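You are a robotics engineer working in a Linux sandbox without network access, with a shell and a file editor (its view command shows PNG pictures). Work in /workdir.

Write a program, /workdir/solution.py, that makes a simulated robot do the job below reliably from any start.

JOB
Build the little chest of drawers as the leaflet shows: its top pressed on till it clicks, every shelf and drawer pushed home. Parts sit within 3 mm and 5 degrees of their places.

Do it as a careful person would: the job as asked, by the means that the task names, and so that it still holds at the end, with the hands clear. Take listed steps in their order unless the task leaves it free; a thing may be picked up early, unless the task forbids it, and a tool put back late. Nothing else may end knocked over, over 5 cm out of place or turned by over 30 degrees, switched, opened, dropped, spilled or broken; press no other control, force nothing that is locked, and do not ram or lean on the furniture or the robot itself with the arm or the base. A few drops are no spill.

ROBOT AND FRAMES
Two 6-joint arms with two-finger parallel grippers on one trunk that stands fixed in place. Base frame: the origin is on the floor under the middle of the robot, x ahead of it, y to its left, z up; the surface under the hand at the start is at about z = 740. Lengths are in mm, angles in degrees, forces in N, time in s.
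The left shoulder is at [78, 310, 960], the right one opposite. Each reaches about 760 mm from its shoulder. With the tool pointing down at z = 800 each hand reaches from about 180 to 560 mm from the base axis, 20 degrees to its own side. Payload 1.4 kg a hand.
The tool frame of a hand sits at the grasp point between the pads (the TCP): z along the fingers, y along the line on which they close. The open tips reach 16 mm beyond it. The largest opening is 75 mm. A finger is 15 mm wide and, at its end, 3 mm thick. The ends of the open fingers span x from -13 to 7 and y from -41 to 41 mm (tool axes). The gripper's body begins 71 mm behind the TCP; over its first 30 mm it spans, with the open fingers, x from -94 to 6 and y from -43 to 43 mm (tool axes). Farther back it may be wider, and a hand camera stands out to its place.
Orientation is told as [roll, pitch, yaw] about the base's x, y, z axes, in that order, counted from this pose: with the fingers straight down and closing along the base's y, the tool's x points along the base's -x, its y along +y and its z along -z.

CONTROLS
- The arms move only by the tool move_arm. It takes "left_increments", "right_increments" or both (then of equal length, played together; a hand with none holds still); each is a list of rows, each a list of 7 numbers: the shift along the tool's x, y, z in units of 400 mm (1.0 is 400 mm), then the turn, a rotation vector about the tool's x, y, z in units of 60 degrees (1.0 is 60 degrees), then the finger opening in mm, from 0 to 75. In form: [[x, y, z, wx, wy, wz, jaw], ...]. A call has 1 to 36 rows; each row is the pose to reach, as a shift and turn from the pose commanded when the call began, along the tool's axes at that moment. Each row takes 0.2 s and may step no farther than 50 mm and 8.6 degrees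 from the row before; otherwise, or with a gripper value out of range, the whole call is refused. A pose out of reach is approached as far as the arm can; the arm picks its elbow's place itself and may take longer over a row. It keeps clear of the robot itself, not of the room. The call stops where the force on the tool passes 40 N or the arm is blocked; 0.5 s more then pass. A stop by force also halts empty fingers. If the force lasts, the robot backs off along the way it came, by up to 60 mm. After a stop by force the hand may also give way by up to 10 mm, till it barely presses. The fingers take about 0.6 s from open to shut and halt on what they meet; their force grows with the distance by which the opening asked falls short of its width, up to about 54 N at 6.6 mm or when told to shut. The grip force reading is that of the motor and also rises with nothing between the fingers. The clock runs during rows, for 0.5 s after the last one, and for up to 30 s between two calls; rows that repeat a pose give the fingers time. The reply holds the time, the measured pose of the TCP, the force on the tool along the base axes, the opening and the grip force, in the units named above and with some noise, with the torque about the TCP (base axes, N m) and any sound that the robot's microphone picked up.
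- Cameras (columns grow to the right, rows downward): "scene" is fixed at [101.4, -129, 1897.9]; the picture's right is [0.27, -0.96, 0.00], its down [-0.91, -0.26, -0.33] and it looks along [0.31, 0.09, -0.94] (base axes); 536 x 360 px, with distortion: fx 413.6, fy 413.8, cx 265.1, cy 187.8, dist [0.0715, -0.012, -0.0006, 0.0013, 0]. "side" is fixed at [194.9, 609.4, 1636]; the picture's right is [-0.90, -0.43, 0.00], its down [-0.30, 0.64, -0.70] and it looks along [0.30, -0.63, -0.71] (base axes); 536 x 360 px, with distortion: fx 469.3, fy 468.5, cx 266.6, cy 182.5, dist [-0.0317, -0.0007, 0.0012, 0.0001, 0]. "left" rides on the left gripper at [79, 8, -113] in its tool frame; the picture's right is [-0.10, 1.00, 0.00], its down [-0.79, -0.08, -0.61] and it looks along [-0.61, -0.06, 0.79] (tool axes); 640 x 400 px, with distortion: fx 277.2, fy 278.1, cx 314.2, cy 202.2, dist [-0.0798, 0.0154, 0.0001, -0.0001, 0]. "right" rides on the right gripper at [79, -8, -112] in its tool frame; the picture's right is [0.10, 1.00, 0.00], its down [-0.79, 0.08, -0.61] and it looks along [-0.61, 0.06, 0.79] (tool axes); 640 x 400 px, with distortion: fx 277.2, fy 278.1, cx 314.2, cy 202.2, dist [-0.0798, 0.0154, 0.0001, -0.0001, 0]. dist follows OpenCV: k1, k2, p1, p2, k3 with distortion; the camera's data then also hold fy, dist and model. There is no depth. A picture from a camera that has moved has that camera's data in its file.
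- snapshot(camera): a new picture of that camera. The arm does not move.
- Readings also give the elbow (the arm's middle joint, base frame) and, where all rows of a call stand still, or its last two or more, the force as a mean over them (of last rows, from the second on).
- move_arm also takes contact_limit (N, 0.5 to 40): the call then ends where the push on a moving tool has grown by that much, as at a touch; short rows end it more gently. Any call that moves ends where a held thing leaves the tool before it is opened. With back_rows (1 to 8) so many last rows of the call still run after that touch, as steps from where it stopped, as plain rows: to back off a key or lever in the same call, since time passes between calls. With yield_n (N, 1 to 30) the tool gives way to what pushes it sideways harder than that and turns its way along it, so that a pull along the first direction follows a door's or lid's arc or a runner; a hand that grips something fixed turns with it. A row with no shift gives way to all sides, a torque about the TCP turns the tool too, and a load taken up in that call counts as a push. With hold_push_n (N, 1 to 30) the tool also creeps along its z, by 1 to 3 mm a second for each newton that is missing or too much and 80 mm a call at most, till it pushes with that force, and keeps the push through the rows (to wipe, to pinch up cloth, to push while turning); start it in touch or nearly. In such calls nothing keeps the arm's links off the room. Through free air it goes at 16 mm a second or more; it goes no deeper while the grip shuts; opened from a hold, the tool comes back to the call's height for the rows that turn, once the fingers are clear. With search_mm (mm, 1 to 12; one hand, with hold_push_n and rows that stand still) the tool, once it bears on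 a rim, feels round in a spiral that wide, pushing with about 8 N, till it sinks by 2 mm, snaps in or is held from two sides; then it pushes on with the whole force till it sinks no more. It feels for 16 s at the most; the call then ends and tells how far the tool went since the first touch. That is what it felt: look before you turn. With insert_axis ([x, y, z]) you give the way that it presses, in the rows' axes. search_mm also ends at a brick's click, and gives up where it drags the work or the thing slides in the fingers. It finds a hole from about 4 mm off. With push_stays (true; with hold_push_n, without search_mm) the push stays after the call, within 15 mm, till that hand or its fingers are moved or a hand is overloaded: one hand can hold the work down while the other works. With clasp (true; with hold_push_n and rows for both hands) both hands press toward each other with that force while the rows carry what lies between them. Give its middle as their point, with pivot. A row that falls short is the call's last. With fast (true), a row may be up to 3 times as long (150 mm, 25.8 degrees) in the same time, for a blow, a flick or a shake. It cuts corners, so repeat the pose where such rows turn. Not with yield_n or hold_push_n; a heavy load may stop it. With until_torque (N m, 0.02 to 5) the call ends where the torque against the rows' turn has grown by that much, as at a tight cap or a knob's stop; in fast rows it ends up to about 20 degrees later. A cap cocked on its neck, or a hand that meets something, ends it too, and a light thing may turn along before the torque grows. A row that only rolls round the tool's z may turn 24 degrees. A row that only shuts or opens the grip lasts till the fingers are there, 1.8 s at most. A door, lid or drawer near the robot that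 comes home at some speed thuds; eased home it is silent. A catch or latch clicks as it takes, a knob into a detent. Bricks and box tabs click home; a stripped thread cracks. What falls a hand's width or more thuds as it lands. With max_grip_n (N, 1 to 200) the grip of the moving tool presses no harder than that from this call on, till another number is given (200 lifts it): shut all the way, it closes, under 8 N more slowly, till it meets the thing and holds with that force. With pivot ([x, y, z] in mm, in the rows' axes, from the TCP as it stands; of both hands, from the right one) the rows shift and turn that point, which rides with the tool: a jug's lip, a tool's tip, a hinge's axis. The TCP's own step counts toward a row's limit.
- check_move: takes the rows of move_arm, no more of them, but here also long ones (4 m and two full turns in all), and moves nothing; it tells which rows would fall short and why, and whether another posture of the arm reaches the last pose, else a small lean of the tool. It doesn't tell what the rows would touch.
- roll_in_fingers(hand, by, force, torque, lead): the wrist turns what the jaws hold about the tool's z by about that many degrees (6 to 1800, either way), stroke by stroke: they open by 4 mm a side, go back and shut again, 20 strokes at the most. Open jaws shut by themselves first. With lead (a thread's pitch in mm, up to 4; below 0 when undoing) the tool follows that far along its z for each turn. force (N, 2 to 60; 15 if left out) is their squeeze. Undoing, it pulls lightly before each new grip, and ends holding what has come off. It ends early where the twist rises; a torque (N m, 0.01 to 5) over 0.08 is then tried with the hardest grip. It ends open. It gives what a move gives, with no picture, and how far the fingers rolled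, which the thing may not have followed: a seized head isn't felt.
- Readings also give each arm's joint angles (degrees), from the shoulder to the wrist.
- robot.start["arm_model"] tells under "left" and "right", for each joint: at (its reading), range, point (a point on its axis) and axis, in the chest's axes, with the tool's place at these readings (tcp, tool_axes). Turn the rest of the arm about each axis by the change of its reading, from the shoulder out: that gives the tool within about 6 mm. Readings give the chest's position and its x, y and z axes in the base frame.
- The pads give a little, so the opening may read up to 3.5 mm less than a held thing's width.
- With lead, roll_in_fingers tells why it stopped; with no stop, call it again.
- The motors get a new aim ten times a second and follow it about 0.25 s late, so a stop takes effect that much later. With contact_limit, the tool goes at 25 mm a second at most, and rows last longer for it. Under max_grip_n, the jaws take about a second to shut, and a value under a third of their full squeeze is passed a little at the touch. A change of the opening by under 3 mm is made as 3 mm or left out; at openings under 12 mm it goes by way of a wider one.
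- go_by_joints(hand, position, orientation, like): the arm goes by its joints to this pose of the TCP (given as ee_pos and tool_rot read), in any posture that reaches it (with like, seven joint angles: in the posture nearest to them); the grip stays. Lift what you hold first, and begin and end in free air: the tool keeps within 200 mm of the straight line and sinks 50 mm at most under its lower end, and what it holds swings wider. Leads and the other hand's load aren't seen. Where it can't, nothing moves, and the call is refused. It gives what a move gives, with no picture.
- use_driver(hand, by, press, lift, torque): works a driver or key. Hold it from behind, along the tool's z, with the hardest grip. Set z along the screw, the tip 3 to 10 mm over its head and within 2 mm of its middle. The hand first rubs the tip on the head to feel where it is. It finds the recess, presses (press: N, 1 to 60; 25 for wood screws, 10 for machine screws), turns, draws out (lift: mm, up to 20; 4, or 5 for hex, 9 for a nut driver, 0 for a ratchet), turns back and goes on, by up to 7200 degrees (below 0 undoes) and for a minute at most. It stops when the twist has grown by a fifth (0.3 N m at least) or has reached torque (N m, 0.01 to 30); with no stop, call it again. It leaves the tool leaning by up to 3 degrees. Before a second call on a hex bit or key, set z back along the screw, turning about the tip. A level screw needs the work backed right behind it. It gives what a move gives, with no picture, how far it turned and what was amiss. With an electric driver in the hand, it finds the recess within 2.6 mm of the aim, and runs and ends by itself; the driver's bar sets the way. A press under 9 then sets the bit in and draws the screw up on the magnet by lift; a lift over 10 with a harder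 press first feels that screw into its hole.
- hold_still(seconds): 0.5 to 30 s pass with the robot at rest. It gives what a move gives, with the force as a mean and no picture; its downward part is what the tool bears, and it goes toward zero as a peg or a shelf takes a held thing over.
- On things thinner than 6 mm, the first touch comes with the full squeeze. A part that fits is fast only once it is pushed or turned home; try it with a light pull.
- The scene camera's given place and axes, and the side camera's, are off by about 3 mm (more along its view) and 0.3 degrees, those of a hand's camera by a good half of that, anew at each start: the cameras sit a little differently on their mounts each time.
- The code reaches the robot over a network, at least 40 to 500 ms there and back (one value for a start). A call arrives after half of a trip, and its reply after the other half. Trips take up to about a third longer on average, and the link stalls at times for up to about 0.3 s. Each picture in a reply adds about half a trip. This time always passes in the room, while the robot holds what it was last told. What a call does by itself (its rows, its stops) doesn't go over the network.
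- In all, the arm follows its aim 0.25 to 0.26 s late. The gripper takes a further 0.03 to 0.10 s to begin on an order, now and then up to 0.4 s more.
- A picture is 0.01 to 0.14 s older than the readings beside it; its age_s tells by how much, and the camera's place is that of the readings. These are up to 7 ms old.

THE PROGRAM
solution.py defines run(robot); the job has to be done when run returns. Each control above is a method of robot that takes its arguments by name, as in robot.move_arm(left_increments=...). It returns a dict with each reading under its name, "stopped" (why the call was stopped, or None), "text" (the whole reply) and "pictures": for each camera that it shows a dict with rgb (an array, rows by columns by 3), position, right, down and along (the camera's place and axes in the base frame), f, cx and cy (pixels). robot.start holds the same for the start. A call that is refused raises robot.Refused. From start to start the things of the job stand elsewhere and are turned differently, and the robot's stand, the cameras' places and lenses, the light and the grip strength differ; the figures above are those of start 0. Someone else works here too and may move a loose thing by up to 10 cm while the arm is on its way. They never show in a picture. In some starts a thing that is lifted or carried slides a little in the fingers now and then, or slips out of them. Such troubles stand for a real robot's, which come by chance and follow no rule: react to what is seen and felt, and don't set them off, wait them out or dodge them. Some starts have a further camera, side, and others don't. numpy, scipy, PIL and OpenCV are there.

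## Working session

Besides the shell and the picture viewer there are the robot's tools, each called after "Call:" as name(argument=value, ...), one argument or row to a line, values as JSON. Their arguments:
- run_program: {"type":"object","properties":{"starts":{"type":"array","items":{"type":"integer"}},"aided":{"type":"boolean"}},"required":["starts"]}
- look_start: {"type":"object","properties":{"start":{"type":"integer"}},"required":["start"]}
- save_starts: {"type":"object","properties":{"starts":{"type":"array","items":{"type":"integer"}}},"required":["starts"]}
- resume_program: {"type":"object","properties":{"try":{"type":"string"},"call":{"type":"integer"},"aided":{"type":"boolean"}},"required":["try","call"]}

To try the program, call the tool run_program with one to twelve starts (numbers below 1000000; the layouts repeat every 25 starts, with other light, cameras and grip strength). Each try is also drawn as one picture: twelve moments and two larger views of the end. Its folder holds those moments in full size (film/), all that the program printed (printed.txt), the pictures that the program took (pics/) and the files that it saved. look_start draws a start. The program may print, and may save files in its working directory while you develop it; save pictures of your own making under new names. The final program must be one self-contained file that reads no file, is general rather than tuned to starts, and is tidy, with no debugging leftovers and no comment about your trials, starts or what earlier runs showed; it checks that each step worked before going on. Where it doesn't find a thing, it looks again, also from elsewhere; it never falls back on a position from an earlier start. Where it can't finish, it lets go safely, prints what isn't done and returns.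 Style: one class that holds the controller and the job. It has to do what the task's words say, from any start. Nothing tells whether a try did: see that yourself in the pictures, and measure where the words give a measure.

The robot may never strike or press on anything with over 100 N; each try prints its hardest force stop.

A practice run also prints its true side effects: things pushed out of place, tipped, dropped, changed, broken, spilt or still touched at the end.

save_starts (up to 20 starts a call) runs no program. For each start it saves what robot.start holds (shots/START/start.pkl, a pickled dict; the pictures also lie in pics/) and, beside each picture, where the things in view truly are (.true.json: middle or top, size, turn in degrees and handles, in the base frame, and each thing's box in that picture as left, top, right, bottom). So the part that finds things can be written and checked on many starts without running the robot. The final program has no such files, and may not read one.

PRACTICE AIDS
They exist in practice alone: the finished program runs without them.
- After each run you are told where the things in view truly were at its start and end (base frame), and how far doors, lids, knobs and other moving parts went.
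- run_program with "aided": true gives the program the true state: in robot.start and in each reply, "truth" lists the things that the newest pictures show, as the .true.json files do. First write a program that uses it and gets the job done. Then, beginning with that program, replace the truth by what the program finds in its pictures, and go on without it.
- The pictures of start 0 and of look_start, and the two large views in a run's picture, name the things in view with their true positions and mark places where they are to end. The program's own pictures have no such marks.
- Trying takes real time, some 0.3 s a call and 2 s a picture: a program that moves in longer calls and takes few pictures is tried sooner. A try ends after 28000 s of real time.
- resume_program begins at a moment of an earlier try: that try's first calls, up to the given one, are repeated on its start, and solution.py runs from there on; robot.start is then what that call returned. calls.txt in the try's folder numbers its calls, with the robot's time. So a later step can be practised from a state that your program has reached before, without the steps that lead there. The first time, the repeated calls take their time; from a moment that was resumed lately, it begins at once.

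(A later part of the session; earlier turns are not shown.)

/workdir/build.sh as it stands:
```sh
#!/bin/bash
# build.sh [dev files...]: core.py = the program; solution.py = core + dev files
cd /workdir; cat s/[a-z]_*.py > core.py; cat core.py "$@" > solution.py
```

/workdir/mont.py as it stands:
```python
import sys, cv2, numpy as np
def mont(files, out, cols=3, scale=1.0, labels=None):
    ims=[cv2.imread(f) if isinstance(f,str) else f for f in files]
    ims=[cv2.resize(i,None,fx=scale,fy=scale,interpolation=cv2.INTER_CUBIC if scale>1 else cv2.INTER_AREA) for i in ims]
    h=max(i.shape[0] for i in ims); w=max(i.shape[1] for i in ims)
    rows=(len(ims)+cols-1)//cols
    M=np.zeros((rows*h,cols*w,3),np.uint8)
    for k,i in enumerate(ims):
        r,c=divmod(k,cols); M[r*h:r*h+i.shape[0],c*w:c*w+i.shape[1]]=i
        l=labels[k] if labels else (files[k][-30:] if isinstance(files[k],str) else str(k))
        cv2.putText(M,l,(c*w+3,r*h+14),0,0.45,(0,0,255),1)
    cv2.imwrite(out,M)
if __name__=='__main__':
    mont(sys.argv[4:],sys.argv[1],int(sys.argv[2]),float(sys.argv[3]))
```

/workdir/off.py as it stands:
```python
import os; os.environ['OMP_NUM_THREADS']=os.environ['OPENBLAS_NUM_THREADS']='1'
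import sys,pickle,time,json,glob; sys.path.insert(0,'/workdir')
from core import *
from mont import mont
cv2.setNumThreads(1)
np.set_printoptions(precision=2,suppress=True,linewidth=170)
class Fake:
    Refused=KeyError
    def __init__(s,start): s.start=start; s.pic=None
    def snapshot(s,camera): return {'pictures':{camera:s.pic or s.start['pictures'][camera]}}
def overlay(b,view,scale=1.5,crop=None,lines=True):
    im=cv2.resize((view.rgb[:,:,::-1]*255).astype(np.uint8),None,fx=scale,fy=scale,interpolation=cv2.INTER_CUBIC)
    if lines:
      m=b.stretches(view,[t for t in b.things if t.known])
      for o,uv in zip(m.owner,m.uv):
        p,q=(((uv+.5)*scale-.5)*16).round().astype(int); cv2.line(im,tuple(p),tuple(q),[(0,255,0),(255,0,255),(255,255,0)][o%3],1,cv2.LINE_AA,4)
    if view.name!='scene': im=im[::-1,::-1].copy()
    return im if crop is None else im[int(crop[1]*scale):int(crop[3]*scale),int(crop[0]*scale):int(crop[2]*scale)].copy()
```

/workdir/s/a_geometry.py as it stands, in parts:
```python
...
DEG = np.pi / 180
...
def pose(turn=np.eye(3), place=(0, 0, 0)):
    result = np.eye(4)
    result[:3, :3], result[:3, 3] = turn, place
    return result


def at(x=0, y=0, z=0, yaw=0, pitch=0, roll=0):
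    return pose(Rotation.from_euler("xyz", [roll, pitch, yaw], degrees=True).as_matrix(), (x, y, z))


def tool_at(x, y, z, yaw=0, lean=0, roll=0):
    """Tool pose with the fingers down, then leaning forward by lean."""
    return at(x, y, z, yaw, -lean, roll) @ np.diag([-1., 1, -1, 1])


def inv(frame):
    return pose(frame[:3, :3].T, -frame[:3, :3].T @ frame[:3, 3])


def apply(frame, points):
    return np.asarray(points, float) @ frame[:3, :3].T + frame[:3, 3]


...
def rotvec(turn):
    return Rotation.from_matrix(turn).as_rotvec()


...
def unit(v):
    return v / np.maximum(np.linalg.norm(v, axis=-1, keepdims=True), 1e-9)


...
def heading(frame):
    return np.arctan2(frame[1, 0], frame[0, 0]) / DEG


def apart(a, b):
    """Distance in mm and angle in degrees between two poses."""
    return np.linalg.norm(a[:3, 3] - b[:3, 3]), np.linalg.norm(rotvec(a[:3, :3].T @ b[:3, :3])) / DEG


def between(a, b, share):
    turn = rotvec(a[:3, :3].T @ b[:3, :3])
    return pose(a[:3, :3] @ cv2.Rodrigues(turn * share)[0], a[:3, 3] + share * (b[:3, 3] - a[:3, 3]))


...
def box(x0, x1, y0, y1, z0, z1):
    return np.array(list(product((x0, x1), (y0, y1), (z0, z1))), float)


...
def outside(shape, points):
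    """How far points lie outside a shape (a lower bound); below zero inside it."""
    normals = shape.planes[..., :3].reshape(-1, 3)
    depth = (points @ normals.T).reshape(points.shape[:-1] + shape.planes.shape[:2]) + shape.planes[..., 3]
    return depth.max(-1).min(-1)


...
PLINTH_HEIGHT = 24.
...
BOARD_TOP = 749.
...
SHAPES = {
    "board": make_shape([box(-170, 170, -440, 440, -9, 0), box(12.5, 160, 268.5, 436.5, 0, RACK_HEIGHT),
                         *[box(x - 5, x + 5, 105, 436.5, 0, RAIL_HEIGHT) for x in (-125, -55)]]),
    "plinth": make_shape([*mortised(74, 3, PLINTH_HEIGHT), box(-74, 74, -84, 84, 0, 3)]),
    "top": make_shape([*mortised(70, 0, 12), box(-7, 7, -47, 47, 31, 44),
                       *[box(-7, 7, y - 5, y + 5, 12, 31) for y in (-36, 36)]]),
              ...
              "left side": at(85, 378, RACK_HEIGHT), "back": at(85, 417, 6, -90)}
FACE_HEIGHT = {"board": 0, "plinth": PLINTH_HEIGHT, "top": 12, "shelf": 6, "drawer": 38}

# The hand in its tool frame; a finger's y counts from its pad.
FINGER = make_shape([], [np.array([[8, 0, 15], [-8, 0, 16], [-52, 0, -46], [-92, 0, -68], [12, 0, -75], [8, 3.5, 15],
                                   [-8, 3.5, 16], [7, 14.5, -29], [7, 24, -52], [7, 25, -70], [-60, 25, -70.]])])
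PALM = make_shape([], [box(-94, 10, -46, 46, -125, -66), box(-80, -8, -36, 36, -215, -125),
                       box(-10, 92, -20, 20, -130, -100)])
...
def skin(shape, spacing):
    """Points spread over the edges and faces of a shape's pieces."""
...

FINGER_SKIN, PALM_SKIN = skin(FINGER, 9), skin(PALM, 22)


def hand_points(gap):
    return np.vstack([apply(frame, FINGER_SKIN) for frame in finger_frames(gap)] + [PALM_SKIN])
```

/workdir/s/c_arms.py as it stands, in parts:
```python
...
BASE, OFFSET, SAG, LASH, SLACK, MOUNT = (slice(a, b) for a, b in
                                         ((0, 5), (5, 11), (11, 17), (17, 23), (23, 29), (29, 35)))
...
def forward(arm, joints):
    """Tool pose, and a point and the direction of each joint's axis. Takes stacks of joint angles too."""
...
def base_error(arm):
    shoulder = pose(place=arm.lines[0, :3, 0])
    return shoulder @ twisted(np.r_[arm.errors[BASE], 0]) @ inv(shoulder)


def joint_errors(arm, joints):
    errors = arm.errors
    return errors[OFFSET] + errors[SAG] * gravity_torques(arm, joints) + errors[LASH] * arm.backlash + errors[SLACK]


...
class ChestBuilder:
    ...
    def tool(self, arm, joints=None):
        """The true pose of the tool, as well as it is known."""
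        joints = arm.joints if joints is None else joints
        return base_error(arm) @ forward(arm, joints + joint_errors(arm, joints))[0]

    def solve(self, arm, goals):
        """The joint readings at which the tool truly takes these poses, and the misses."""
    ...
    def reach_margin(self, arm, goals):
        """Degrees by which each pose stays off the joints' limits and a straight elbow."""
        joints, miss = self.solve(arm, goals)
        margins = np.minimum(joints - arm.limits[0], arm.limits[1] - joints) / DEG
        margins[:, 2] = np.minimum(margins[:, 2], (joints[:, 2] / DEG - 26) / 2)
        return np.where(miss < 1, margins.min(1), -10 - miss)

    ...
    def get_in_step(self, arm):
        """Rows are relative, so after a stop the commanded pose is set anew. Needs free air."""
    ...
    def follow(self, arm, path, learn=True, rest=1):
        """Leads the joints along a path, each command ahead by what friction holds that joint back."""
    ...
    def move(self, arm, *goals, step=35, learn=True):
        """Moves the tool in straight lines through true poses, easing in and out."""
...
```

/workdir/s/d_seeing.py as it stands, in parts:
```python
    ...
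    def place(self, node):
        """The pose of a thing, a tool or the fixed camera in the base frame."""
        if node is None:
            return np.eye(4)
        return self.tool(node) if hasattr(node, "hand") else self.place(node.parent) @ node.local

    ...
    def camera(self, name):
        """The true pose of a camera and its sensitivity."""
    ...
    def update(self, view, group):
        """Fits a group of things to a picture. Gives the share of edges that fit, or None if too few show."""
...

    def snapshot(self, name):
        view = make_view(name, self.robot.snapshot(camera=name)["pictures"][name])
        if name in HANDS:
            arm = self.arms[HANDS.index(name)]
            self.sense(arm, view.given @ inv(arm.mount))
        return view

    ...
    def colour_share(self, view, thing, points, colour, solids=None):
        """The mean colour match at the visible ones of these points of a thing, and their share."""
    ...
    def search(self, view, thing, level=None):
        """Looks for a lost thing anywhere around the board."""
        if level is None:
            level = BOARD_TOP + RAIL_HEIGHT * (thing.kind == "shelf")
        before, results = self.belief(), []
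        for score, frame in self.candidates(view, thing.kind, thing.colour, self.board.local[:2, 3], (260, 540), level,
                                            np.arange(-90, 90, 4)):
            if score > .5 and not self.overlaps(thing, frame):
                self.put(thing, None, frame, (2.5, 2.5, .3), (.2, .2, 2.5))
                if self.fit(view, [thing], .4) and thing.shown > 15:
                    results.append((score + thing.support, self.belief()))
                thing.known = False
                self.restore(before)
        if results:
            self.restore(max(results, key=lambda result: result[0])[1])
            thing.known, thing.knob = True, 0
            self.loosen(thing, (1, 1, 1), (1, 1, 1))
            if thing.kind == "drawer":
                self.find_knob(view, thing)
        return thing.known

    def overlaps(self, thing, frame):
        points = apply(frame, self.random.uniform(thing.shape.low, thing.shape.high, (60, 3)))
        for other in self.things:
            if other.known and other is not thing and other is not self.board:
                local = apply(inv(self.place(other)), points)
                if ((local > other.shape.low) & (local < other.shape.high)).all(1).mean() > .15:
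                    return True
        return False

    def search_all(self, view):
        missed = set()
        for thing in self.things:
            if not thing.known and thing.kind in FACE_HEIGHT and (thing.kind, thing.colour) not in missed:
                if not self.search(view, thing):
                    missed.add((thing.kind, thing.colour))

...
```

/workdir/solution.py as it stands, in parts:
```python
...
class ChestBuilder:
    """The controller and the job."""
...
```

View /workdir/tmp/a.png

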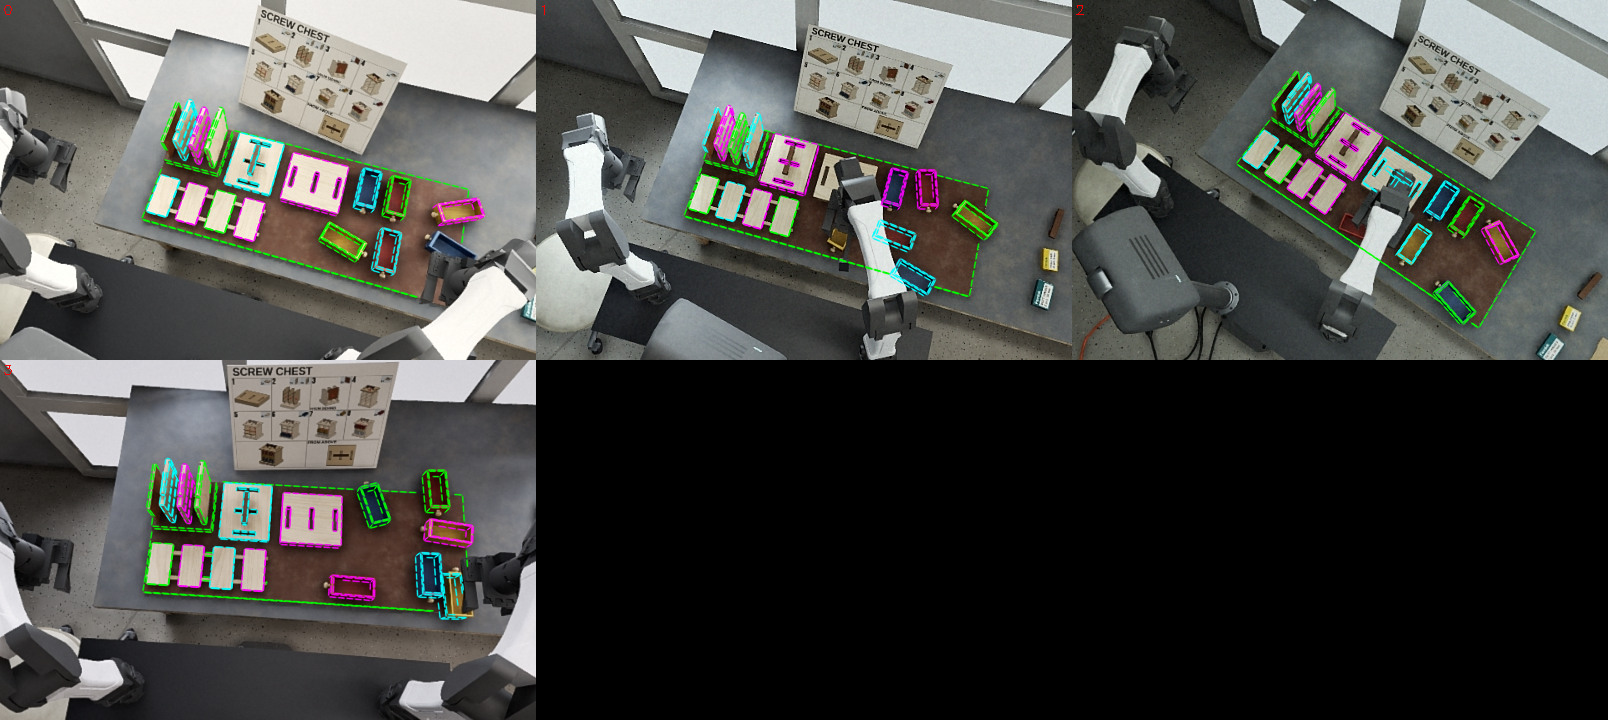

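```bash
cd /workdir && cat > s/e_paths.py <<'EOF'
    # ------------------------------------------------------------ free paths

    def other(self, arm):
        return self.right if arm is self.left else self.left

    def moving_points(self, arm, jaw=None):
        """Points of the hand and of what it holds, in the tool's frame."""
        points = hand_points(arm.gap if jaw is None else jaw)
        if arm.load:
            points = np.vstack([points, apply(arm.load.local, SKINS[arm.load.kind])])
        return points

    def clearance(self, points, tools, ignore=()):
        """For each tool pose, how near its points come to the board and the parts that no hand holds (up to 40)."""
        world = np.einsum("nij,pj->npi", tools[:, :3, :3], points) + tools[:, None, :3, 3]
        nearest = np.minimum(world[..., 2] - (BOARD_TOP - 9), 40)
        for thing in self.things:
            if thing.known and not any(thing is skipped for skipped in (*ignore, self.left.load, self.right.load)):
                local = apply(inv(self.place(thing)), world)
                close = ((local > thing.shape.low - 40) & (local < thing.shape.high + 40)).all(-1)
                nearest[close] = np.minimum(nearest[close], outside(thing.shape, local[close]))
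        return nearest.min(1)

    def arm_balls(self, arm, joints):
        """Centres of balls of about 45 mm radius that cover an arm from its elbow on."""
        tools, points, _ = forward(arm, joints)
        hand = np.array([[-44, 0, -160], [-65, 0, -100], [-15, 0, -100], [55, 0, -112], [-20, 0, -35], [-55, 0, -60.]])
        hand = np.einsum("...ij,pj->...pi", tools[..., :3, :3], hand) + tools[..., None, :3, 3]
        links = [points[..., 2, :] * (1 - s) + points[..., 3, :] * s for s in (0, .25, .5, .75, 1)] + [points[..., 4, :]]
        return np.concatenate([np.stack(links, -2), hand], -2)

    def arm_gap(self, arm, joints, other_joints=None):
        """For each row of joint angles, the gap to the other arm."""
        other = self.other(arm)
        theirs = self.arm_balls(other, other.joints if other_joints is None else other_joints).reshape(-1, 3)
        return np.linalg.norm(self.arm_balls(arm, joints)[:, :, None] - theirs, axis=-1).min((1, 2)) - 90

    def raised(self, arm, tool, height):
        """The pose lifted to a height, and drawn toward the shoulder as far as it must be to stay in reach."""
        inward = unit(arm.lines[0, :2, 0] - tool[:2, 3])
        options = [pose(tool[:3, :3], (*tool[:2, 3] + way * inward, max(height, tool[2, 3]))) for way in range(0, 200, 20)]
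        margins = self.reach_margin(arm, options)
        return options[np.argmax(np.minimum(margins, 2))]

    def travel(self, arm, goal, jaw=None, margin=14):
        """Goes by the joints to a pose, over whatever is in the way."""
        start, other = self.tool(arm), self.other(arm)
        if self.reach_margin(arm, [goal])[0] < -5:
            raise RuntimeError(f"a pose is out of the {arm.hand} arm's reach")
        if not other.load and self.arm_gap(arm, self.solve(arm, [between(start, goal, .5), goal])[0]).min() < 10:
            self.park(other)
        points, best = self.moving_points(arm, max(arm.gap, jaw or 0)), None
        for height in (0, 850, 900, 950, 1000, 1050, 1100):
            corners = self.solve(arm, [self.raised(arm, start, height), self.raised(arm, goal, height), goal])[0]
            path = []
            for a, b in zip([arm.joints, *corners], corners):
                count = int(np.abs(b - a).max() / (4.5 * DEG) + .9)
                shares = np.arange(1, count + 1) / max(count, 1)
                path += [a + (b - a) * (s - np.sin(2 * np.pi * s) / (8 * np.pi)) for s in shares]
            path = np.array([arm.joints, *path, corners[-1]])
            fine = np.vstack([path[:1], (path[1:] + path[:-1]) / 2, path])
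            tools = base_error(arm) @ forward(arm, fine + joint_errors(arm, corners[-1]))[0]
            free = np.minimum(self.clearance(points, tools), self.arm_gap(arm, fine) + margin)
            spare = free.min() - min(margin, free[0] - 3, free[-1] - 3)
            if best is None or spare > best[0]:
                best = spare, path
            if spare >= 0:
                break
        if jaw is not None:
            arm.jaw = float(jaw)
        if not self.follow(arm, best[1][1:]):
            raise RuntimeError(f"the {arm.hand} arm met something on its way")
        if not arm.in_step and self.clearance(points, self.tool(arm)[None])[0] > 35:
            self.get_in_step(arm)

    def park(self, arm):
        goal = tool_at(170, arm.side * 460, 1010, arm.side * 20, 5)
        if apart(self.tool(arm), goal)[0] > 40:
            self.travel(arm, goal)

    def survey(self):
        """Finds the parts, then shows them to each hand's camera from several sides to learn the arms' errors."""
        for arm in self.arms:
            self.get_in_step(arm)
            arm.jaw = 75.
            self.move(arm, at(z=40) @ self.tool(arm))
        for arm in self.arms:
            self.park(arm)
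        self.find_board()
        for arm in self.arms:
            trusted = 0
            for spot in TOURS[arm.hand]:
                goal = self.board.local @ tool_at(*spot)
                if self.reach_margin(arm, [goal])[0] > 3:
                    self.travel(arm, goal, margin=30)
                    view = self.look(arm)
                    trusted += view.trusted
                    if view.trusted and trusted > 2:
                        self.search_all(view)
            self.park(arm)
            if trusted < 3:
                raise RuntimeError(f"the {arm.hand} hand's camera does not make out the parts")

EOF
python3 - <<'EOF'
p='/workdir/s/a_geometry.py'; s=open(p).read()
s=s.replace('''FINGER_SKIN, PALM_SKIN = skin(FINGER, 9), skin(PALM, 22)
''','''FINGER_SKIN, PALM_SKIN = skin(FINGER, 9), skin(PALM, 22)
SKINS = {kind: skin(shape, 25) for kind, shape in SHAPES.items()}
''')
s=s.replace('''
# The hand in its''','''
# Places over the board (x, y, z, yaw, lean, roll) from which each hand looks at it.
TOURS = {
    "left": [(-150, 280, 250, -5, 10, 0), (-130, 390, 200, -45, 30, 0), (-80, 270, 250, -80, 15, 12),
             (-130, 240, 140, -40, 45, 15), (-160, 170, 160, 30, 20, -12), (-30, 170, 230, -20, 35, -10),
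             (-120, 150, 150, -65, 25, -10)],
    "right": [(-140, -100, 250, 10, 10, 0), (-130, -300, 190, 45, 25, 0), (-40, -280, 200, -45, 5, 10),
              (-30, -220, 170, 0, 12, -10), (-140, 0, 160, -45, 12, 0), (-110, 60, 170, 15, 35, 12),
              (-20, -30, 230, 70, 30, -12)],
}

# The hand in its''')
s=s.replace('''FACE_HEIGHT =''','''PALE_SPOTS = {"plinth": box(-4, 4, -33, 33, PLINTH_HEIGHT, PLINTH_HEIGHT), "top": box(-3, 3, -33, 33, 44, 44)}
FACE_HEIGHT =''')
open(p,'w').write(s)
p='/workdir/s/d_seeing.py'; s=open(p).read()
s=s.replace('''and thing.shown > 15:
''','''and thing.shown > 15 and self.handle_agrees(view, thing):
''')
s=s.replace('''    def overlaps(''','''    def handle_agrees(self, view, thing):
        """The top and the plinth look alike but for the top's dark handle."""
        if thing.kind not in HANDLE_SPOTS:
            return True
        pale, share = self.colour_share(view, thing, HANDLE_SPOTS[thing.kind], "wood")
        return share > .4 and (pale > .3 if thing is self.plinth else pale < -.3)

    def overlaps(''')
open(p,'w').write(s)
p='/workdir/s/a_geometry.py'; s=open(p).read(); s=s.replace('PALE_SPOTS','HANDLE_SPOTS'); open(p,'w').write(s)
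EOF
cat > dev.py <<'EOF'


import pickle, time, traceback, copy


class Spy:
    def __init__(s, robot):
        s.r = robot; s.start = robot.start; s.Refused = robot.Refused; s.calls = 0; s.last = robot.start; s.truth = robot.start.get('truth'); s.wait = 0
    def __getattr__(s, name):
        def call(**k):
            t = time.time(); s.calls += 1
            r = getattr(s.r, name)(**k); s.wait += time.time() - t
            if name == 'snapshot':
                s.truth = r.get('truth'); s.meta = {a: b for a, b in r['pictures'][k['camera']].items() if a != 'rgb'}
            else: s.last = r
            return r
        return call


def nm(b, t):
    return t.kind[:5].strip() + (t.colour[0] + str(b.drawers.index(t) % 2) if t.kind == 'drawer' else str([x is t for x in b.shelves].index(True)) if t.kind == 'shelf' else '') if t.kind != 'drawer' else t.colour[0] + str([x is t for x in b.drawers].index(True) % 2)


class Dev(ChestBuilder):
    def __init__(s, robot):
        s.out = open('log.txt', 'w'); s.states = open('states.pkl', 'wb'); s.t0 = time.time()
        super().__init__(Spy(robot))
    def say(s, *a):
        print('[%d]' % s.robot.calls, *[np.round(x, 1).tolist() if isinstance(x, np.ndarray) else '%.2f' % x if isinstance(x, float) else x for x in a], file=s.out, flush=True)
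    def state(s): return {k: v for k, v in s.__dict__.items() if k not in ('robot', 'out', 'states')}
    def pack(s):
        d = s.state()
        for t in s.things: t.shape = None
        raw = pickle.dumps(d)
        for t in s.things: t.shape = SHAPES[t.kind]
        return raw
    def unpack(s, raw):
        s.__dict__.update(pickle.loads(raw))
        for t in s.things: t.shape = SHAPES[t.kind]
    def snapshot(s, name):
        view = super().snapshot(name); s.before = None; raw = s.pack(); s.before = raw
        return view
    def dump(s, view):
        before, s.before = s.before, None
        pickle.dump(dict(call=s.robot.calls, cam=view.name, meta=s.robot.meta, before=before, after=s.pack(), truth=s.robot.truth), s.states); s.states.flush()
    def look(s, arm, *a, **k):
        c0 = s.camera(arm.hand)[0]; t = time.process_time()
        view = super().look(arm, *a, **k); s.dump(view)
        s.say('look', arm.hand[0], '' if view.trusted else 'UNTRUSTED', 'cam moved %.1f %.2f' % apart(c0, s.camera(arm.hand)[0]), ' '.join('%s:%d/%.0f' % (nm(s, x), x.shown, 100 * x.support) for x in s.things if x.shown), 'lost:' + ','.join(nm(s, x) for x in s.things if not x.known), '%.1fs' % (time.process_time() - t))
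        return view
    def find_board(s):
        try: super().find_board()
        finally:
            s.dump(SimpleNamespace(name='scene')); s.say('board', s.board.local[:2, 3], heading(s.board.local), 'lost:' + ','.join(nm(s, x) for x in s.things if not x.known))
    def search(s, view, thing, *a, **k):
        r = super().search(view, thing, *a, **k); s.say('search', nm(s, thing), r, s.place(thing)[:3, 3], heading(s.place(thing))); return r
    def send(s, arm, commands):
        ok = super().send(arm, commands)
        if not ok: s.say('STOPPED', arm.hand, s.robot.last['stopped'])
        if 'sound' in s.robot.last.get('text', '') or 'hear' in s.robot.last.get('text', ''): s.say('SOUND', [l for l in s.robot.last['text'].split('\n') if 'sound' in l or 'hear' in l])
        return ok
    def settle(s, arm, goal, *a, **k):
        n = s.robot.calls; r = super().settle(arm, goal, *a, **k); T = s.tool(arm)
        s.say('settle', arm.hand[0], s.robot.calls - n, 'err', T[:3, 3] - goal[:3, 3], rotvec(T[:3, :3] @ goal[:3, :3].T) / DEG); return r
    def checkpoint(s, name):
        s.before = None; open('ck_%s_%d.pkl' % (name, s.robot.calls), 'wb').write(s.pack()); s.say('CHECKPOINT', name, 'real %.0f wait %.0f cpu %.0f' % (time.time() - s.t0, s.robot.wait, time.process_time()))
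    def report(s):
        for arm in s.arms: e = arm.errors; s.say(arm.hand, 'base', e[:3], e[3:5] / DEG, 'off', e[OFFSET] / DEG, 'lash', e[LASH] / DEG * 10, 'mount', e[MOUNT][:3], 'lag', arm.lag / DEG)
        for t in s.things: s.say(nm(s, t), t.known, s.place(t)[:3, 3], heading(s.place(t)), 'knob', float(t.knob))


def run(robot):
    b = Dev(robot)
    try: script(b)
    except Exception:
        b.say(traceback.format_exc()); print(traceback.format_exc()[-600:])
    b.checkpoint('end'); b.report()
EOF
cat > x.py <<'EOF'
def script(b):
    b.survey(); b.checkpoint('survey')
    for i in range(6):
        g=b.board.local@tool_at(-100+b.random.uniform(-30,30),250+b.random.uniform(-30,30),130,-40,35)
        b.travel(b.left,at(z=30)@g); b.settle(b.left,g,1.0,tries=6); b.look(b.left)
EOF
./build.sh dev.py x.py; python3 -c "import solution"
```

```text
(no output)
```

Call:
run_program(
  starts=[1,6,15,18],
  aided=true,
)

```text
start 1: the program ran to its end; ended at 3 s after 3 calls; force stops 0; side effects: none; picture: runs/009_start1/film.png
truly, at the start (base frame, mm): chest side middle [556.0, 278.0, 833.0], turned -90.0 degrees; chest divider middle [550.0, 234.0, 833.0], turned -90.0 degrees; chest side middle [556.0, 190.0, 833.0], turned -90.0 degrees; chest back panel middle [550.0, 317.0, 820.0], turned 0.0 degrees; chest shelf middle [375.0, 300.0, 761.0], turned -90.0 degrees; chest shelf middle [375.0, 214.0, 761.0], turned -90.0 degrees; chest shelf middle [375.0, 128.0, 761.0], turned -90.0 degrees; chest shelf middle [375.0, 42.0, 761.0], turned -90.0 degrees; blue screw drawer middle [304.0, -359.0, 768.0], turned 165.0 degrees; blue screw drawer middle [542.0, -260.0, 768.0], turned -90.0 degrees; yellow screw drawer middle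 [373.0, -141.0, 768.0], turned -104.0 degrees; yellow screw drawer middle [523.0, -501.0, 768.0], turned 157.0 degrees; red screw drawer middle [568.0, -357.0, 768.0], turned -75.0 degrees; red screw drawer middle [407.0, -281.0, 768.0], turned 175.0 degrees; chest top middle [545.0, 77.0, 771.0], turned 0.0 degrees; chest parts board middle [465.0, -100.0, 755.0], turned -90.0 degrees
truly, at the end (base frame, mm): chest side middle [556.0, 278.0, 833.0], turned -90.0 degrees; chest divider middle [550.0, 234.0, 833.0], turned -90.0 degrees; chest side middle [556.0, 190.0, 833.0], turned -90.0 degrees; chest back panel middle [550.0, 317.0, 820.0], turned 0.0 degrees; chest shelf middle [375.0, 300.0, 761.0], turned -90.0 degrees; chest shelf middle [375.0, 214.0, 761.0], turned -90.0 degrees; chest shelf middle [375.0, 128.0, 761.0], turned -90.0 degrees; chest shelf middle [375.0, 42.0, 761.0], turned -90.0 degrees; blue screw drawer middle [304.0, -359.0, 768.0], turned 165.0 degrees; blue screw drawer middle [542.0, -260.0, 768.0], turned -90.0 degrees; yellow screw drawer middle [373.0, -141.0, 768.0], turned -104.0 degrees; yellow screw drawer middle [523.0, -501.0, 768.0], turned 157.0 degrees; red screw drawer middle [568.0, -357.0, 768.0], turned -75.0 degrees; red screw drawer middle [407.0, -281.0, 768.0], turned 175.0 degrees; chest top middle [545.0, 77.0, 771.0], turned 0.0 degrees; chest parts board middle [465.0, -100.0, 755.0], turned -90.0 degrees
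Traceback (most recent call last):
  File "solution.py", line 1085, in run
    try: script(b)
         ~~~~~~^^^
  File "solution.py", line 1090, in script
    b.survey(); b.checkpoint('survey')
    ~~~~~~~~^^
  File "solution.py", line 994, in survey
    self.move(arm, at(z=40) @ self.tool(arm))
    ~~~~~~~~~^^^^^^^^^^^^^^^^^^^^^^^^^^^^^^^^
  File "solution.py", line 560, in move
    raise RuntimeError(f"a pose is out of the {arm.hand} arm's reach")
RuntimeError: a pose is out of the right arm's reach

start 6: the program ran to its end; ended at 116 s after 64 calls; force stops 0; side effects: none; picture: runs/009_start6/film.png
truly, at the start (base frame, mm): chest side middle [556.0, 278.0, 833.0], turned -90.0 degrees; chest divider middle [550.0, 234.0, 833.0], turned -90.0 degrees; chest side middle [556.0, 190.0, 833.0], turned -90.0 degrees; chest back panel middle [550.0, 317.0, 820.0], turned 0.0 degrees; chest shelf middle [375.0, 300.0, 761.0], turned -90.0 degrees; chest shelf middle [375.0, 214.0, 761.0], turned -90.0 degrees; chest shelf middle [375.0, 128.0, 761.0], turned -90.0 degrees; chest shelf middle [375.0, 42.0, 761.0], turned -90.0 degrees; blue screw drawer middle [373.0, -495.0, 768.0], turned -66.0 degrees; blue screw drawer middle [542.0, -260.0, 768.0], turned -90.0 degrees; yellow screw drawer middle [371.0, -150.0, 768.0], turned -80.0 degrees; yellow screw drawer middle [578.0, -454.0, 768.0], turned 125.0 degrees; red screw drawer middle [543.0, -345.0, 768.0], turned -90.0 degrees; red screw drawer middle [390.0, -302.0, 768.0], turned 50.0 degrees; chest top middle [545.0, 77.0, 771.0], turned 0.0 degrees; chest parts board middle [465.0, -100.0, 755.0], turned -90.0 degrees
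truly, at the end (base frame, mm): chest side middle [556.0, 278.0, 833.0], turned -90.0 degrees; chest divider middle [550.0, 234.0, 833.0], turned -90.0 degrees; chest side middle [556.0, 190.0, 833.0], turned -90.0 degrees; chest back panel middle [550.0, 317.0, 820.0], turned 0.0 degrees; chest shelf middle [375.0, 300.0, 761.0], turned -90.0 degrees; chest shelf middle [375.0, 214.0, 761.0], turned -90.0 degrees; chest shelf middle [375.0, 128.0, 761.0], turned -90.0 degrees; chest shelf middle [375.0, 42.0, 761.0], turned -90.0 degrees; blue screw drawer middle [373.0, -495.0, 768.0], turned -66.0 degrees; blue screw drawer middle [542.0, -260.0, 768.0], turned -90.0 degrees; yellow screw drawer middle [371.0, -150.0, 768.0], turned -80.0 degrees; yellow screw drawer middle [578.0, -454.0, 768.0], turned 125.0 degrees; red screw drawer middle [543.0, -345.0, 768.0], turned -90.0 degrees; red screw drawer middle [390.0, -302.0, 768.0], turned 50.0 degrees; chest top middle [545.0, 77.0, 771.0], turned 0.0 degrees; chest parts board middle [465.0, -100.0, 755.0], turned -90.0 degrees

start 15: the program ran to its end; ended at 1 s after 1 calls; force stops 0; side effects: none; picture: runs/009_start15/film.png
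truly, at the start (base frame, mm): chest side middle [556.0, 178.0, 833.0], turned -90.0 degrees; chest divider middle [550.0, 134.0, 833.0], turned -90.0 degrees; chest side middle [556.0, 90.0, 833.0], turned -90.0 degrees; chest back panel middle [550.0, 217.0, 820.0], turned 0.0 degrees; chest shelf middle [375.0, 200.0, 761.0], turned -90.0 degrees; chest shelf middle [375.0, 114.0, 761.0], turned -90.0 degrees; chest shelf middle [375.0, 28.0, 761.0], turned -90.0 degrees; chest shelf middle [375.0, -58.0, 761.0], turned -90.0 degrees; blue screw drawer middle [380.0, -626.0, 768.0], turned -91.0 degrees; blue screw drawer middle [542.0, -360.0, 768.0], turned -90.0 degrees; yellow screw drawer middle [346.0, -199.0, 768.0], turned -42.0 degrees; yellow screw drawer middle [618.0, -600.0, 768.0], turned 26.0 degrees; red screw drawer middle [543.0, -445.0, 768.0], turned -90.0 degrees; red screw drawer middle [337.0, -388.0, 768.0], turned 64.0 degrees; chest top middle [545.0, -23.0, 771.0], turned 0.0 degrees; chest parts board middle [465.0, -200.0, 755.0], turned -90.0 degrees
truly, at the end (base frame, mm): chest side middle [556.0, 178.0, 833.0], turned -90.0 degrees; chest divider middle [550.0, 134.0, 833.0], turned -90.0 degrees; chest side middle [556.0, 90.0, 833.0], turned -90.0 degrees; chest back panel middle [550.0, 217.0, 820.0], turned 0.0 degrees; chest shelf middle [375.0, 200.0, 761.0], turned -90.0 degrees; chest shelf middle [375.0, 114.0, 761.0], turned -90.0 degrees; chest shelf middle [375.0, 28.0, 761.0], turned -90.0 degrees; chest shelf middle [375.0, -58.0, 761.0], turned -90.0 degrees; blue screw drawer middle [380.0, -626.0, 768.0], turned -91.0 degrees; blue screw drawer middle [542.0, -360.0, 768.0], turned -90.0 degrees; yellow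 screw drawer middle [346.0, -199.0, 768.0], turned -42.0 degrees; yellow screw drawer middle [618.0, -600.0, 768.0], turned 26.0 degrees; red screw drawer middle [543.0, -445.0, 768.0], turned -90.0 degrees; red screw drawer middle [337.0, -388.0, 768.0], turned 64.0 degrees; chest top middle [545.0, -23.0, 771.0], turned 0.0 degrees; chest parts board middle [465.0, -200.0, 755.0], turned -90.0 degrees
Traceback (most recent call last):
  File "solution.py", line 1085, in run
    try: script(b)
         ~~~~~~^^^
  File "solution.py", line 1090, in script
    b.survey(); b.checkpoint('survey')
    ~~~~~~~~^^
  File "solution.py", line 994, in survey
    self.move(arm, at(z=40) @ self.tool(arm))
    ~~~~~~~~~^^^^^^^^^^^^^^^^^^^^^^^^^^^^^^^^
  File "solution.py", line 560, in move
    raise RuntimeError(f"a pose is out of the {arm.hand} arm's reach")
RuntimeError: a pose is out of the left arm's reach

start 18: the program ran to its end; ended at 3 s after 3 calls; force stops 0; side effects: none; picture: runs/009_start18/film.png
truly, at the start (base frame, mm): chest side middle [506.0, 328.0, 833.0], turned -90.0 degrees; chest divider middle [500.0, 284.0, 833.0], turned -90.0 degrees; chest side middle [506.0, 240.0, 833.0], turned -90.0 degrees; chest back panel middle [500.0, 367.0, 820.0], turned 0.0 degrees; chest shelf middle [325.0, 350.0, 761.0], turned -90.0 degrees; chest shelf middle [325.0, 264.0, 761.0], turned -90.0 degrees; chest shelf middle [325.0, 178.0, 761.0], turned -90.0 degrees; chest shelf middle [325.0, 92.0, 761.0], turned -90.0 degrees; blue screw drawer middle [341.0, -430.0, 768.0], turned 9.0 degrees; blue screw drawer middle [493.0, -210.0, 768.0], turned -90.0 degrees; yellow screw drawer middle [278.0, -188.0, 768.0], turned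 146.0 degrees; yellow screw drawer middle [538.0, -417.0, 768.0], turned 17.0 degrees; red screw drawer middle [493.0, -295.0, 768.0], turned -90.0 degrees; red screw drawer middle [238.0, -366.0, 766.0], turned -4.0 degrees; chest top middle [495.0, 127.0, 771.0], turned 0.0 degrees; hinge box middle [310.0, -685.0, 748.0], turned -6.0 degrees
truly, at the end (base frame, mm): chest side middle [506.0, 328.0, 833.0], turned -90.0 degrees; chest divider middle [500.0, 284.0, 833.0], turned -90.0 degrees; chest side middle [506.0, 240.0, 833.0], turned -90.0 degrees; chest back panel middle [500.0, 367.0, 820.0], turned 0.0 degrees; chest shelf middle [325.0, 350.0, 761.0], turned -90.0 degrees; chest shelf middle [325.0, 264.0, 761.0], turned -90.0 degrees; chest shelf middle [325.0, 178.0, 761.0], turned -90.0 degrees; chest shelf middle [325.0, 92.0, 761.0], turned -90.0 degrees; blue screw drawer middle [341.0, -430.0, 768.0], turned 9.0 degrees; blue screw drawer middle [493.0, -210.0, 768.0], turned -90.0 degrees; yellow screw drawer middle [278.0, -188.0, 768.0], turned 146.0 degrees; yellow screw drawer middle [538.0, -417.0, 768.0], turned 17.0 degrees; red screw drawer middle [493.0, -295.0, 768.0], turned -90.0 degrees; red screw drawer middle [238.0, -366.0, 766.0], turned -4.0 degrees; chest top middle [495.0, 127.0, 771.0], turned 0.0 degrees; hinge box middle [310.0, -685.0, 748.0], turned -6.0 degrees
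Traceback (most recent call last):
  File "solution.py", line 1085, in run
    try: script(b)
         ~~~~~~^^^
  File "solution.py", line 1090, in script
    b.survey(); b.checkpoint('survey')
    ~~~~~~~~^^
  File "solution.py", line 994, in survey
    self.move(arm, at(z=40) @ self.tool(arm))
    ~~~~~~~~~^^^^^^^^^^^^^^^^^^^^^^^^^^^^^^^^
  File "solution.py", line 560, in move
    raise RuntimeError(f"a pose is out of the {arm.hand} arm's reach")
RuntimeError: a pose is out of the right arm's reach
```

```bash
cd /workdir && cut -c1-230 runs/009_start6/log.txt; python3 -c "
import pickle
for s in range(25):
    d=pickle.load(open(f'shots/{s}/start.pkl','rb')); print(s,d['left_ee_pos'],d['left_tool_rot'],d['left_joint angles'],d['right_ee_pos'],d['right_joint angles'])" | awk 'NR%3==1' | cut -c1-220
```

```text
[7] search plint True [536.6, -107.5, 749.0] -0.49
[7] search top True [553.8, 79.9, 749.0] -90.06
[7] search shelf0 True [382.9, 45.1, 758.0] -0.71
[7] search shelf1 True [383.3, 131.2, 758.0] -0.38
[7] search shelf2 True [384.1, 217.4, 758.0] -0.55
[7] search shelf3 True [384.7, 303.6, 758.0] 0.13
[7] search b0 True [554.9, -258.6, 749.0] -0.22
[7] search b1 True [381.7, -489.9, 749.0] 24.55
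[7] search y0 True [384.7, -146.0, 749.0] 9.43
[7] search y1 True [573.7, -457.6, 749.0] -145.98
[7] search r0 True [553.6, -342.4, 749.0] 3.30
[7] search r1 True [385.7, -295.6, 749.0] 138.87
[7] board [472.5, -95.7] -0.39 lost:
[9] look l  cam moved 11.9 2.30 board:128/60 plint:53/89 top:83/74 right:85/49 divid:70/43 left:2/70 back:13/78 shelf0:43/66 shelf1:46/81 shelf2:39/81 shelf3:42/76 b0:47/59 y0:83/68 y1:34/67 r0:41/64 r1:28/44 lost: 0.2s
[11] look l  cam moved 4.1 0.60 board:153/58 plint:29/91 top:66/78 right:49/67 divid:25/51 left:45/62 back:43/82 shelf0:34/80 shelf1:42/79 shelf2:50/73 shelf3:18/92 b0:4/79 b1:20/74 y0:29/70 r1:20/61 lost: 0.1s
[13] look l  cam moved 1.3 0.21 board:44/65 plint:61/86 top:110/79 right:151/60 divid:38/36 shelf0:35/71 shelf1:44/75 shelf2:1/99 b0:34/61 b1:8/70 y0:31/70 y1:23/69 r0:26/61 r1:21/54 lost: 0.1s
[15] look l  cam moved 2.3 0.42 board:59/63 plint:44/78 top:95/81 right:94/48 divid:87/56 left:130/52 back:34/64 shelf0:63/71 shelf1:31/83 shelf2:6/98 b0:14/68 b1:43/78 y0:75/63 y1:20/76 r0:18/58 r1:44/57 lost: 0.1s
[17] look l  cam moved 1.5 0.21 board:68/64 plint:90/81 top:82/83 right:30/66 divid:22/57 shelf0:49/93 shelf1:55/76 shelf2:39/77 shelf3:44/75 b0:51/63 y0:69/82 lost: 0.1s
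[19] look l  cam moved 1.3 0.36 board:28/36 plint:97/87 top:89/78 right:80/51 divid:73/36 b0:53/54 b1:38/81 y0:48/85 y1:36/78 r0:43/58 r1:73/42 lost: 0.1s
[21] look l  cam moved 1.6 0.27 board:8/72 plint:53/84 top:156/76 shelf0:55/76 shelf1:4/94 b0:21/61 b1:24/82 y0:62/64 y1:27/83 r0:27/56 r1:37/53 lost: 0.1s
[24] look r  cam moved 10.6 2.80 board:113/46 plint:83/82 top:51/77 right:37/59 divid:48/46 left:50/51 back:16/59 shelf0:43/71 shelf1:39/70 shelf2:41/80 shelf3:31/83 b0:37/72 b1:57/62 y0:87/73 y1:61/62 r0:53/50 r1:85/47 lost: 0.3s
[26] look r  cam moved 4.2 0.62 board:61/56 plint:54/89 top:18/83 shelf0:16/66 shelf1:13/71 shelf2:13/73 shelf3:9/81 b0:41/69 b1:31/50 y0:40/65 y1:80/56 r0:43/54 r1:86/46 lost: 0.1s
[28] look r  cam moved 3.1 0.58 board:22/58 plint:51/78 b0:87/81 b1:111/54 y1:72/59 r0:72/54 r1:34/54 lost: 0.1s
[30] look r  cam moved 1.2 0.32 board:26/61 plint:133/80 top:44/80 b0:56/79 b1:45/50 y0:86/69 y1:51/58 r0:78/47 r1:64/43 lost: 0.1s
[32] look r  cam moved 1.1 0.27 board:16/68 plint:70/85 top:167/71 shelf0:31/69 shelf1:8/82 b0:52/70 b1:10/71 y0:104/82 y1:2/19 r0:35/68 r1:13/41 lost: 0.1s
[34] look r  cam moved 2.2 0.20 board:62/54 plint:121/83 top:105/78 right:25/60 divid:26/85 left:31/69 back:16/71 shelf0:37/76 shelf1:53/79 shelf2:48/78 shelf3:41/75 b0:46/59 y0:55/83 lost: 0.1s
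[36] look r  cam moved 0.8 0.19 board:35/50 plint:65/87 top:115/75 right:46/50 divid:18/32 left:14/45 shelf0:43/81 shelf1:31/81 shelf2:27/74 shelf3:19/70 lost: 0.1s
[37] CHECKPOINT survey real 35 wait 23 cpu 13
[39] settle l 1 err [-0.6, -0.3, -0.2] [0.1, 0.0, -0.0]
[40] look l  cam moved 0.5 0.05 board:48/52 plint:63/79 top:117/84 right:137/42 divid:130/53 left:42/50 shelf0:71/72 shelf1:28/84 b0:2/48 b1:37/76 y0:72/61 y1:1/87 r0:1/23 r1:43/55 lost: 0.1s
[44] settle l 3 err [0.6, -0.0, -0.3] [-0.1, -0.3, 0.1]
[45] look l  cam moved 1.0 0.20 board:86/63 plint:51/83 top:77/85 right:93/50 divid:98/60 left:121/45 back:7/1 shelf0:53/75 shelf1:61/81 shelf2:22/93 b0:6/66 b1:35/76 y0:44/57 r1:30/60 lost: 0.1s
[52] settle l 6 err [2.4, -0.0, 0.3] [0.1, -0.1, 0.2]
[53] look l  cam moved 0.6 0.12 board:86/62 plint:41/80 top:88/82 right:68/53 divid:96/52 left:136/50 back:37/52 shelf0:54/73 shelf1:60/75 shelf2:22/92 b1:34/75 y0:59/66 r1:38/59 lost: 0.1s
[56] settle l 2 err [-0.2, 0.3, -0.0] [0.1, 0.0, 0.1]
[57] look l  cam moved 0.5 0.15 board:79/64 plint:54/82 top:84/86 right:103/50 divid:71/73 left:119/51 back:2/2 shelf0:57/75 shelf1:50/80 shelf2:17/96 b0:5/68 b1:37/73 y0:52/63 r1:38/54 lost: 0.1s
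[60] settle l 2 err [0.2, -0.5, 0.8] [0.2, 0.1, -0.1]
[61] look l  cam moved 0.5 0.12 board:59/58 plint:55/78 top:103/84 right:120/50 divid:121/51 left:90/54 shelf0:67/73 shelf1:32/84 shelf2:3/98 b0:2/96 b1:37/77 y0:68/64 y1:1/86 r1:39/57 lost: 0.1s
[63] settle l 1 err [0.5, 0.1, 0.8] [-0.1, -0.2, 0.3]
[64] look l  cam moved 0.5 0.08 board:86/66 plint:43/84 top:82/86 right:83/53 divid:99/53 left:135/46 back:18/39 shelf0:52/72 shelf1:60/80 shelf2:22/92 b0:3/79 b1:34/75 y0:50/63 r1:37/57 lost: 0.1s
[64] CHECKPOINT end real 47 wait 35 cpu 14
[64] left base [7.7, 6.5, -1.5] [-0.1, -0.7] off [0.9, -0.1, -0.0, -0.5, 1.5, -0.5] lash [-1.6, -0.0, 0.1, -0.2, -0.9, -0.6] mount [0.9, 0.8, 2.9] lag [[-0.2, -0.6, -0.4, -0.9, -0.6, -0.5], [0.4, 0.5, 0.5, 0.7, 0.7, 0.4]]
[64] right base [-3.2, 7.8, -1.4] [-0.0, -1.5] off [-0.4, 0.9, -0.3, -2.1, 0.4, 0.4] lash [-1.6, 0.0, 0.1, -0.1, -0.8, -0.7] mount [0.5, 1.6, -1.0] lag [[-0.1, -0.8, -0.7, -0.5, -0.4, -0.4], [0.4, 0.6, 0.2, 0.9, 0.4, 0.4]]
[64] board True [472.5, -95.7, 749.0] -0.39 knob 0.00
[64] plint True [537.0, -106.8, 749.0] -0.67 knob 0.00
[64] top True [553.8, 80.4, 748.9] -90.52 knob 0.00
[64] right True [559.7, 193.6, 771.1] -0.44 knob 0.00
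[64] divid True [560.0, 237.8, 770.9] -0.47 knob 0.00
[64] left True [560.5, 282.0, 771.0] -0.48 knob 0.00
[64] back True [561.8, 323.6, 754.7] -90.69 knob 0.00
[64] shelf0 True [383.4, 46.9, 757.7] -0.67 knob 0.00
[64] shelf1 True [384.3, 133.0, 757.6] -0.52 knob 0.00
[64] shelf2 True [384.9, 219.2, 757.6] -0.51 knob 0.00
[64] shelf3 True [385.4, 305.2, 757.6] -0.38 knob 0.00
[64] b0 True [555.0, -256.9, 749.0] -0.14 knob 7.06
[64] b1 True [383.9, -487.6, 748.7] 23.73 knob 9.23
[64] y0 True [384.6, -144.5, 749.4] 9.12 knob 13.39
[64] y1 True [575.6, -455.0, 748.7] -146.16 knob 4.76
[64] r0 True [554.5, -339.6, 748.8] 2.23 knob 6.68
[64] r1 True [386.6, -295.2, 748.8] 138.86 knob 12.37
0 [276.5, 445.0, 973.5] [0.6, 0.6, 0.3] [-28.6, 5.9, 0.0, 100.0, 74.4, 90.9, -28.4] [247.7, -480.2, 974.1] [-37.7, 4.5, 0.0, 101.3, 74.0, 90.3, -37.5]
3 [258.0, 471.4, 973.2] [0.4, -0.1, 0.3] [-35.2, 5.1, 0.0, 100.8, 73.8, 90.3, -34.9] [266.9, -453.5, 1000.7] [-31.0, 4.9, 0.0, 94.8, 80.3, 90.9, -30.7]
6 [261.7, 463.6, 973.3] [0.3, 0.3, 0.3] [-33.5, 5.2, 0.0, 100.8, 74.2, 90.4, -33.2] [315.0, -108.3, 975.1] [32.4, 18.0, 0.0, 84.8, 76.9, 89.5, 32.2]
9 [264.9, 465.2, 1012.1] [0.4, -0.3, 0.4] [-33.5, 5.8, 0.0, 91.1, 82.6, 90.2, -33.2] [301.7, -140.8, 975.8] [28.8, 11.3, 0.0, 93.1, 74.8, 89.2, 28.5]
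12 [288.8, 423.0, 972.4] [0.8, 0.4, 0.2] [-23.8, 6.0, 0.0, 100.1, 74.0, 90.9, -23.6] [230.4, -501.8, 973.6] [-42.9, 4.6, 0.0, 101.3, 73.8, 90.7, -42.6]
15 [287.9, 423.7, 1015.8] [1.0, 0.7, 0.2] [-23.8, 6.5, 0.0, 89.7, 84.1, 91.2, -23.6] [329.3, -220.8, 975.4] [13.8, 9.9, 0.0, 94.7, 74.1, 89.3, 13.8]
18 [244.1, 484.6, 973.4] [0.7, 0.0, 0.4] [-38.8, 4.3, 0.0, 101.6, 73.6, 90.5, -38.4] [276.0, -438.7, 1011.8] [-27.5, 5.7, 0.0, 91.6, 83.2, 91.1, -27.3]
21 [261.4, 465.8, 973.7] [1.0, 0.6, 0.4] [-33.4, 5.2, 0.0, 100.6, 74.1, 91.2, -33.1] [319.7, -104.9, 975.7] [33.0, 18.8, 0.0, 83.4, 76.9, 90.6, 32.7]
24 [268.3, 452.5, 1015.7] [0.8, 0.5, 0.1] [-30.6, 5.4, 0.0, 90.8, 83.8, 91.0, -30.5] [301.5, -141.7, 975.3] [28.7, 11.3, 0.0, 93.2, 74.9, 89.4, 28.5]
```

```bash
cd /workdir && python3 - <<'EOF'
p='/workdir/s/e_paths.py'; s=open(p).read()
s=s.replace('''            arm.jaw = 75.
            self.move(arm, at(z=40) @ self.tool(arm))
        for arm in self.arms:
''','')
s=s.replace('''        options = [pose(tool[:3, :3], (*tool[:2, 3] + way * inward, max(height, tool[2, 3]))) for way in range(0, 200, 20)]
''','''        options = [pose(tool[:3, :3], (*tool[:2, 3] + way * inward, max(height, tool[2, 3]))) @ at(pitch=-lean)
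                   for lean in (0, 15) for way in range(0, 200, 20)]
''')
open(p,'w').write(s)
EOF
./build.sh
cat > t_site.py <<'EOF'
from off import *
b=ChestBuilder(Fake(pickle.load(open('shots/0/start.pkl','rb'))))
print(tool_at(0,0,0,0,0)@at(pitch=-15), tool_at(0,0,0,0,15))
def keys(C):
    L=[C@tool_at(-46,y,24+70+dz,0,50) for y in(-66,66) for dz in(0,40)]
    L2=[C@tool_at(-72,y,24+z,0,60) for y in(-33,33) for z in(43,90)]+[C@tool_at(x,y,24+z,0,35) for y in(-33,33) for z in(28,120) for x in(-105,-190)]
    R=[C@tool_at(61,-35,24+131+10+122,90,55)]; R2=[C@tool_at(0,-10,24+131+25+37,90,45)]
    return [b.reach_margin(a,P).min() for a,P in((b.left,L),(b.left,L2),(b.right,R),(b.right,R2))]
for bx,by in((465,-200),(465,-50),(415,-50)):
  for v in (150,100,50,0):
    print(bx,by,v,[ (th,np.round(keys(at(bx+88,by+v,749,th))).astype(int).tolist()) for th in(-20,-30,-45,-55)])
EOF
python3 t_site.py
```

```text
[[-0.97  0.    0.26  0.  ]
 [ 0.    1.    0.    0.  ]
 [-0.26  0.   -0.97  0.  ]
 [ 0.    0.    0.    1.  ]] [[-0.97  0.    0.26  0.  ]
 [ 0.    1.    0.    0.  ]
 [-0.26  0.   -0.97  0.  ]
 [ 0.    0.    0.    1.  ]]
465 -200 150 [(-20, [27, 27, -13, 16]), (-30, [31, 30, 13, 20]), (-45, [29, 29, 24, 25]), (-55, [24, 25, 28, 26])]
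465 -200 100 [(-20, [18, 19, -13, 18]), (-30, [24, 24, 14, 23]), (-45, [25, 25, 25, 27]), (-55, [20, 21, 29, 29])]
465 -200 50 [(-20, [1, 6, -19, 19]), (-30, [13, 14, 12, 24]), (-45, [19, 18, 25, 29]), (-55, [13, 14, 30, 31])]
465 -200 0 [(-20, [-47, -38, -31, 18]), (-30, [-23, -16, 8, 24]), (-45, [9, 8, 23, 29]), (-55, [-1, 1, 29, 32])]
465 -50 150 [(-20, [43, 34, -42, -27]), (-30, [41, 33, -16, -14]), (-45, [35, 36, 12, 2]), (-55, [30, 31, 16, 3])]
465 -50 100 [(-20, [39, 38, -31, 3]), (-30, [40, 39, 6, 10]), (-45, [34, 35, 18, 14]), (-55, [29, 30, 22, 15])]
465 -50 50 [(-20, [33, 33, -20, 11]), (-30, [37, 36, 11, 16]), (-45, [32, 33, 22, 20]), (-55, [27, 29, 26, 21])]
465 -50 0 [(-20, [27, 27, -13, 16]), (-30, [31, 30, 13, 20]), (-45, [29, 29, 24, 25]), (-55, [24, 25, 28, 26])]
415 -50 150 [(-20, [45, 23, 4, 11]), (-30, [45, 23, 15, 15]), (-45, [42, 27, 22, 17]), (-55, [38, 35, 25, 16])]
415 -50 100 [(-20, [44, 28, 11, 18]), (-30, [46, 29, 20, 21]), (-45, [42, 30, 27, 24]), (-55, [37, 36, 29, 24])]
415 -50 50 [(-20, [39, 35, 15, 23]), (-30, [42, 34, 23, 26]), (-45, [40, 35, 30, 29]), (-55, [36, 36, 33, 29])]
415 -50 0 [(-20, [32, 33, 16, 26]), (-30, [36, 36, 24, 29]), (-45, [37, 36, 32, 32]), (-55, [33, 34, 35, 33])]
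```

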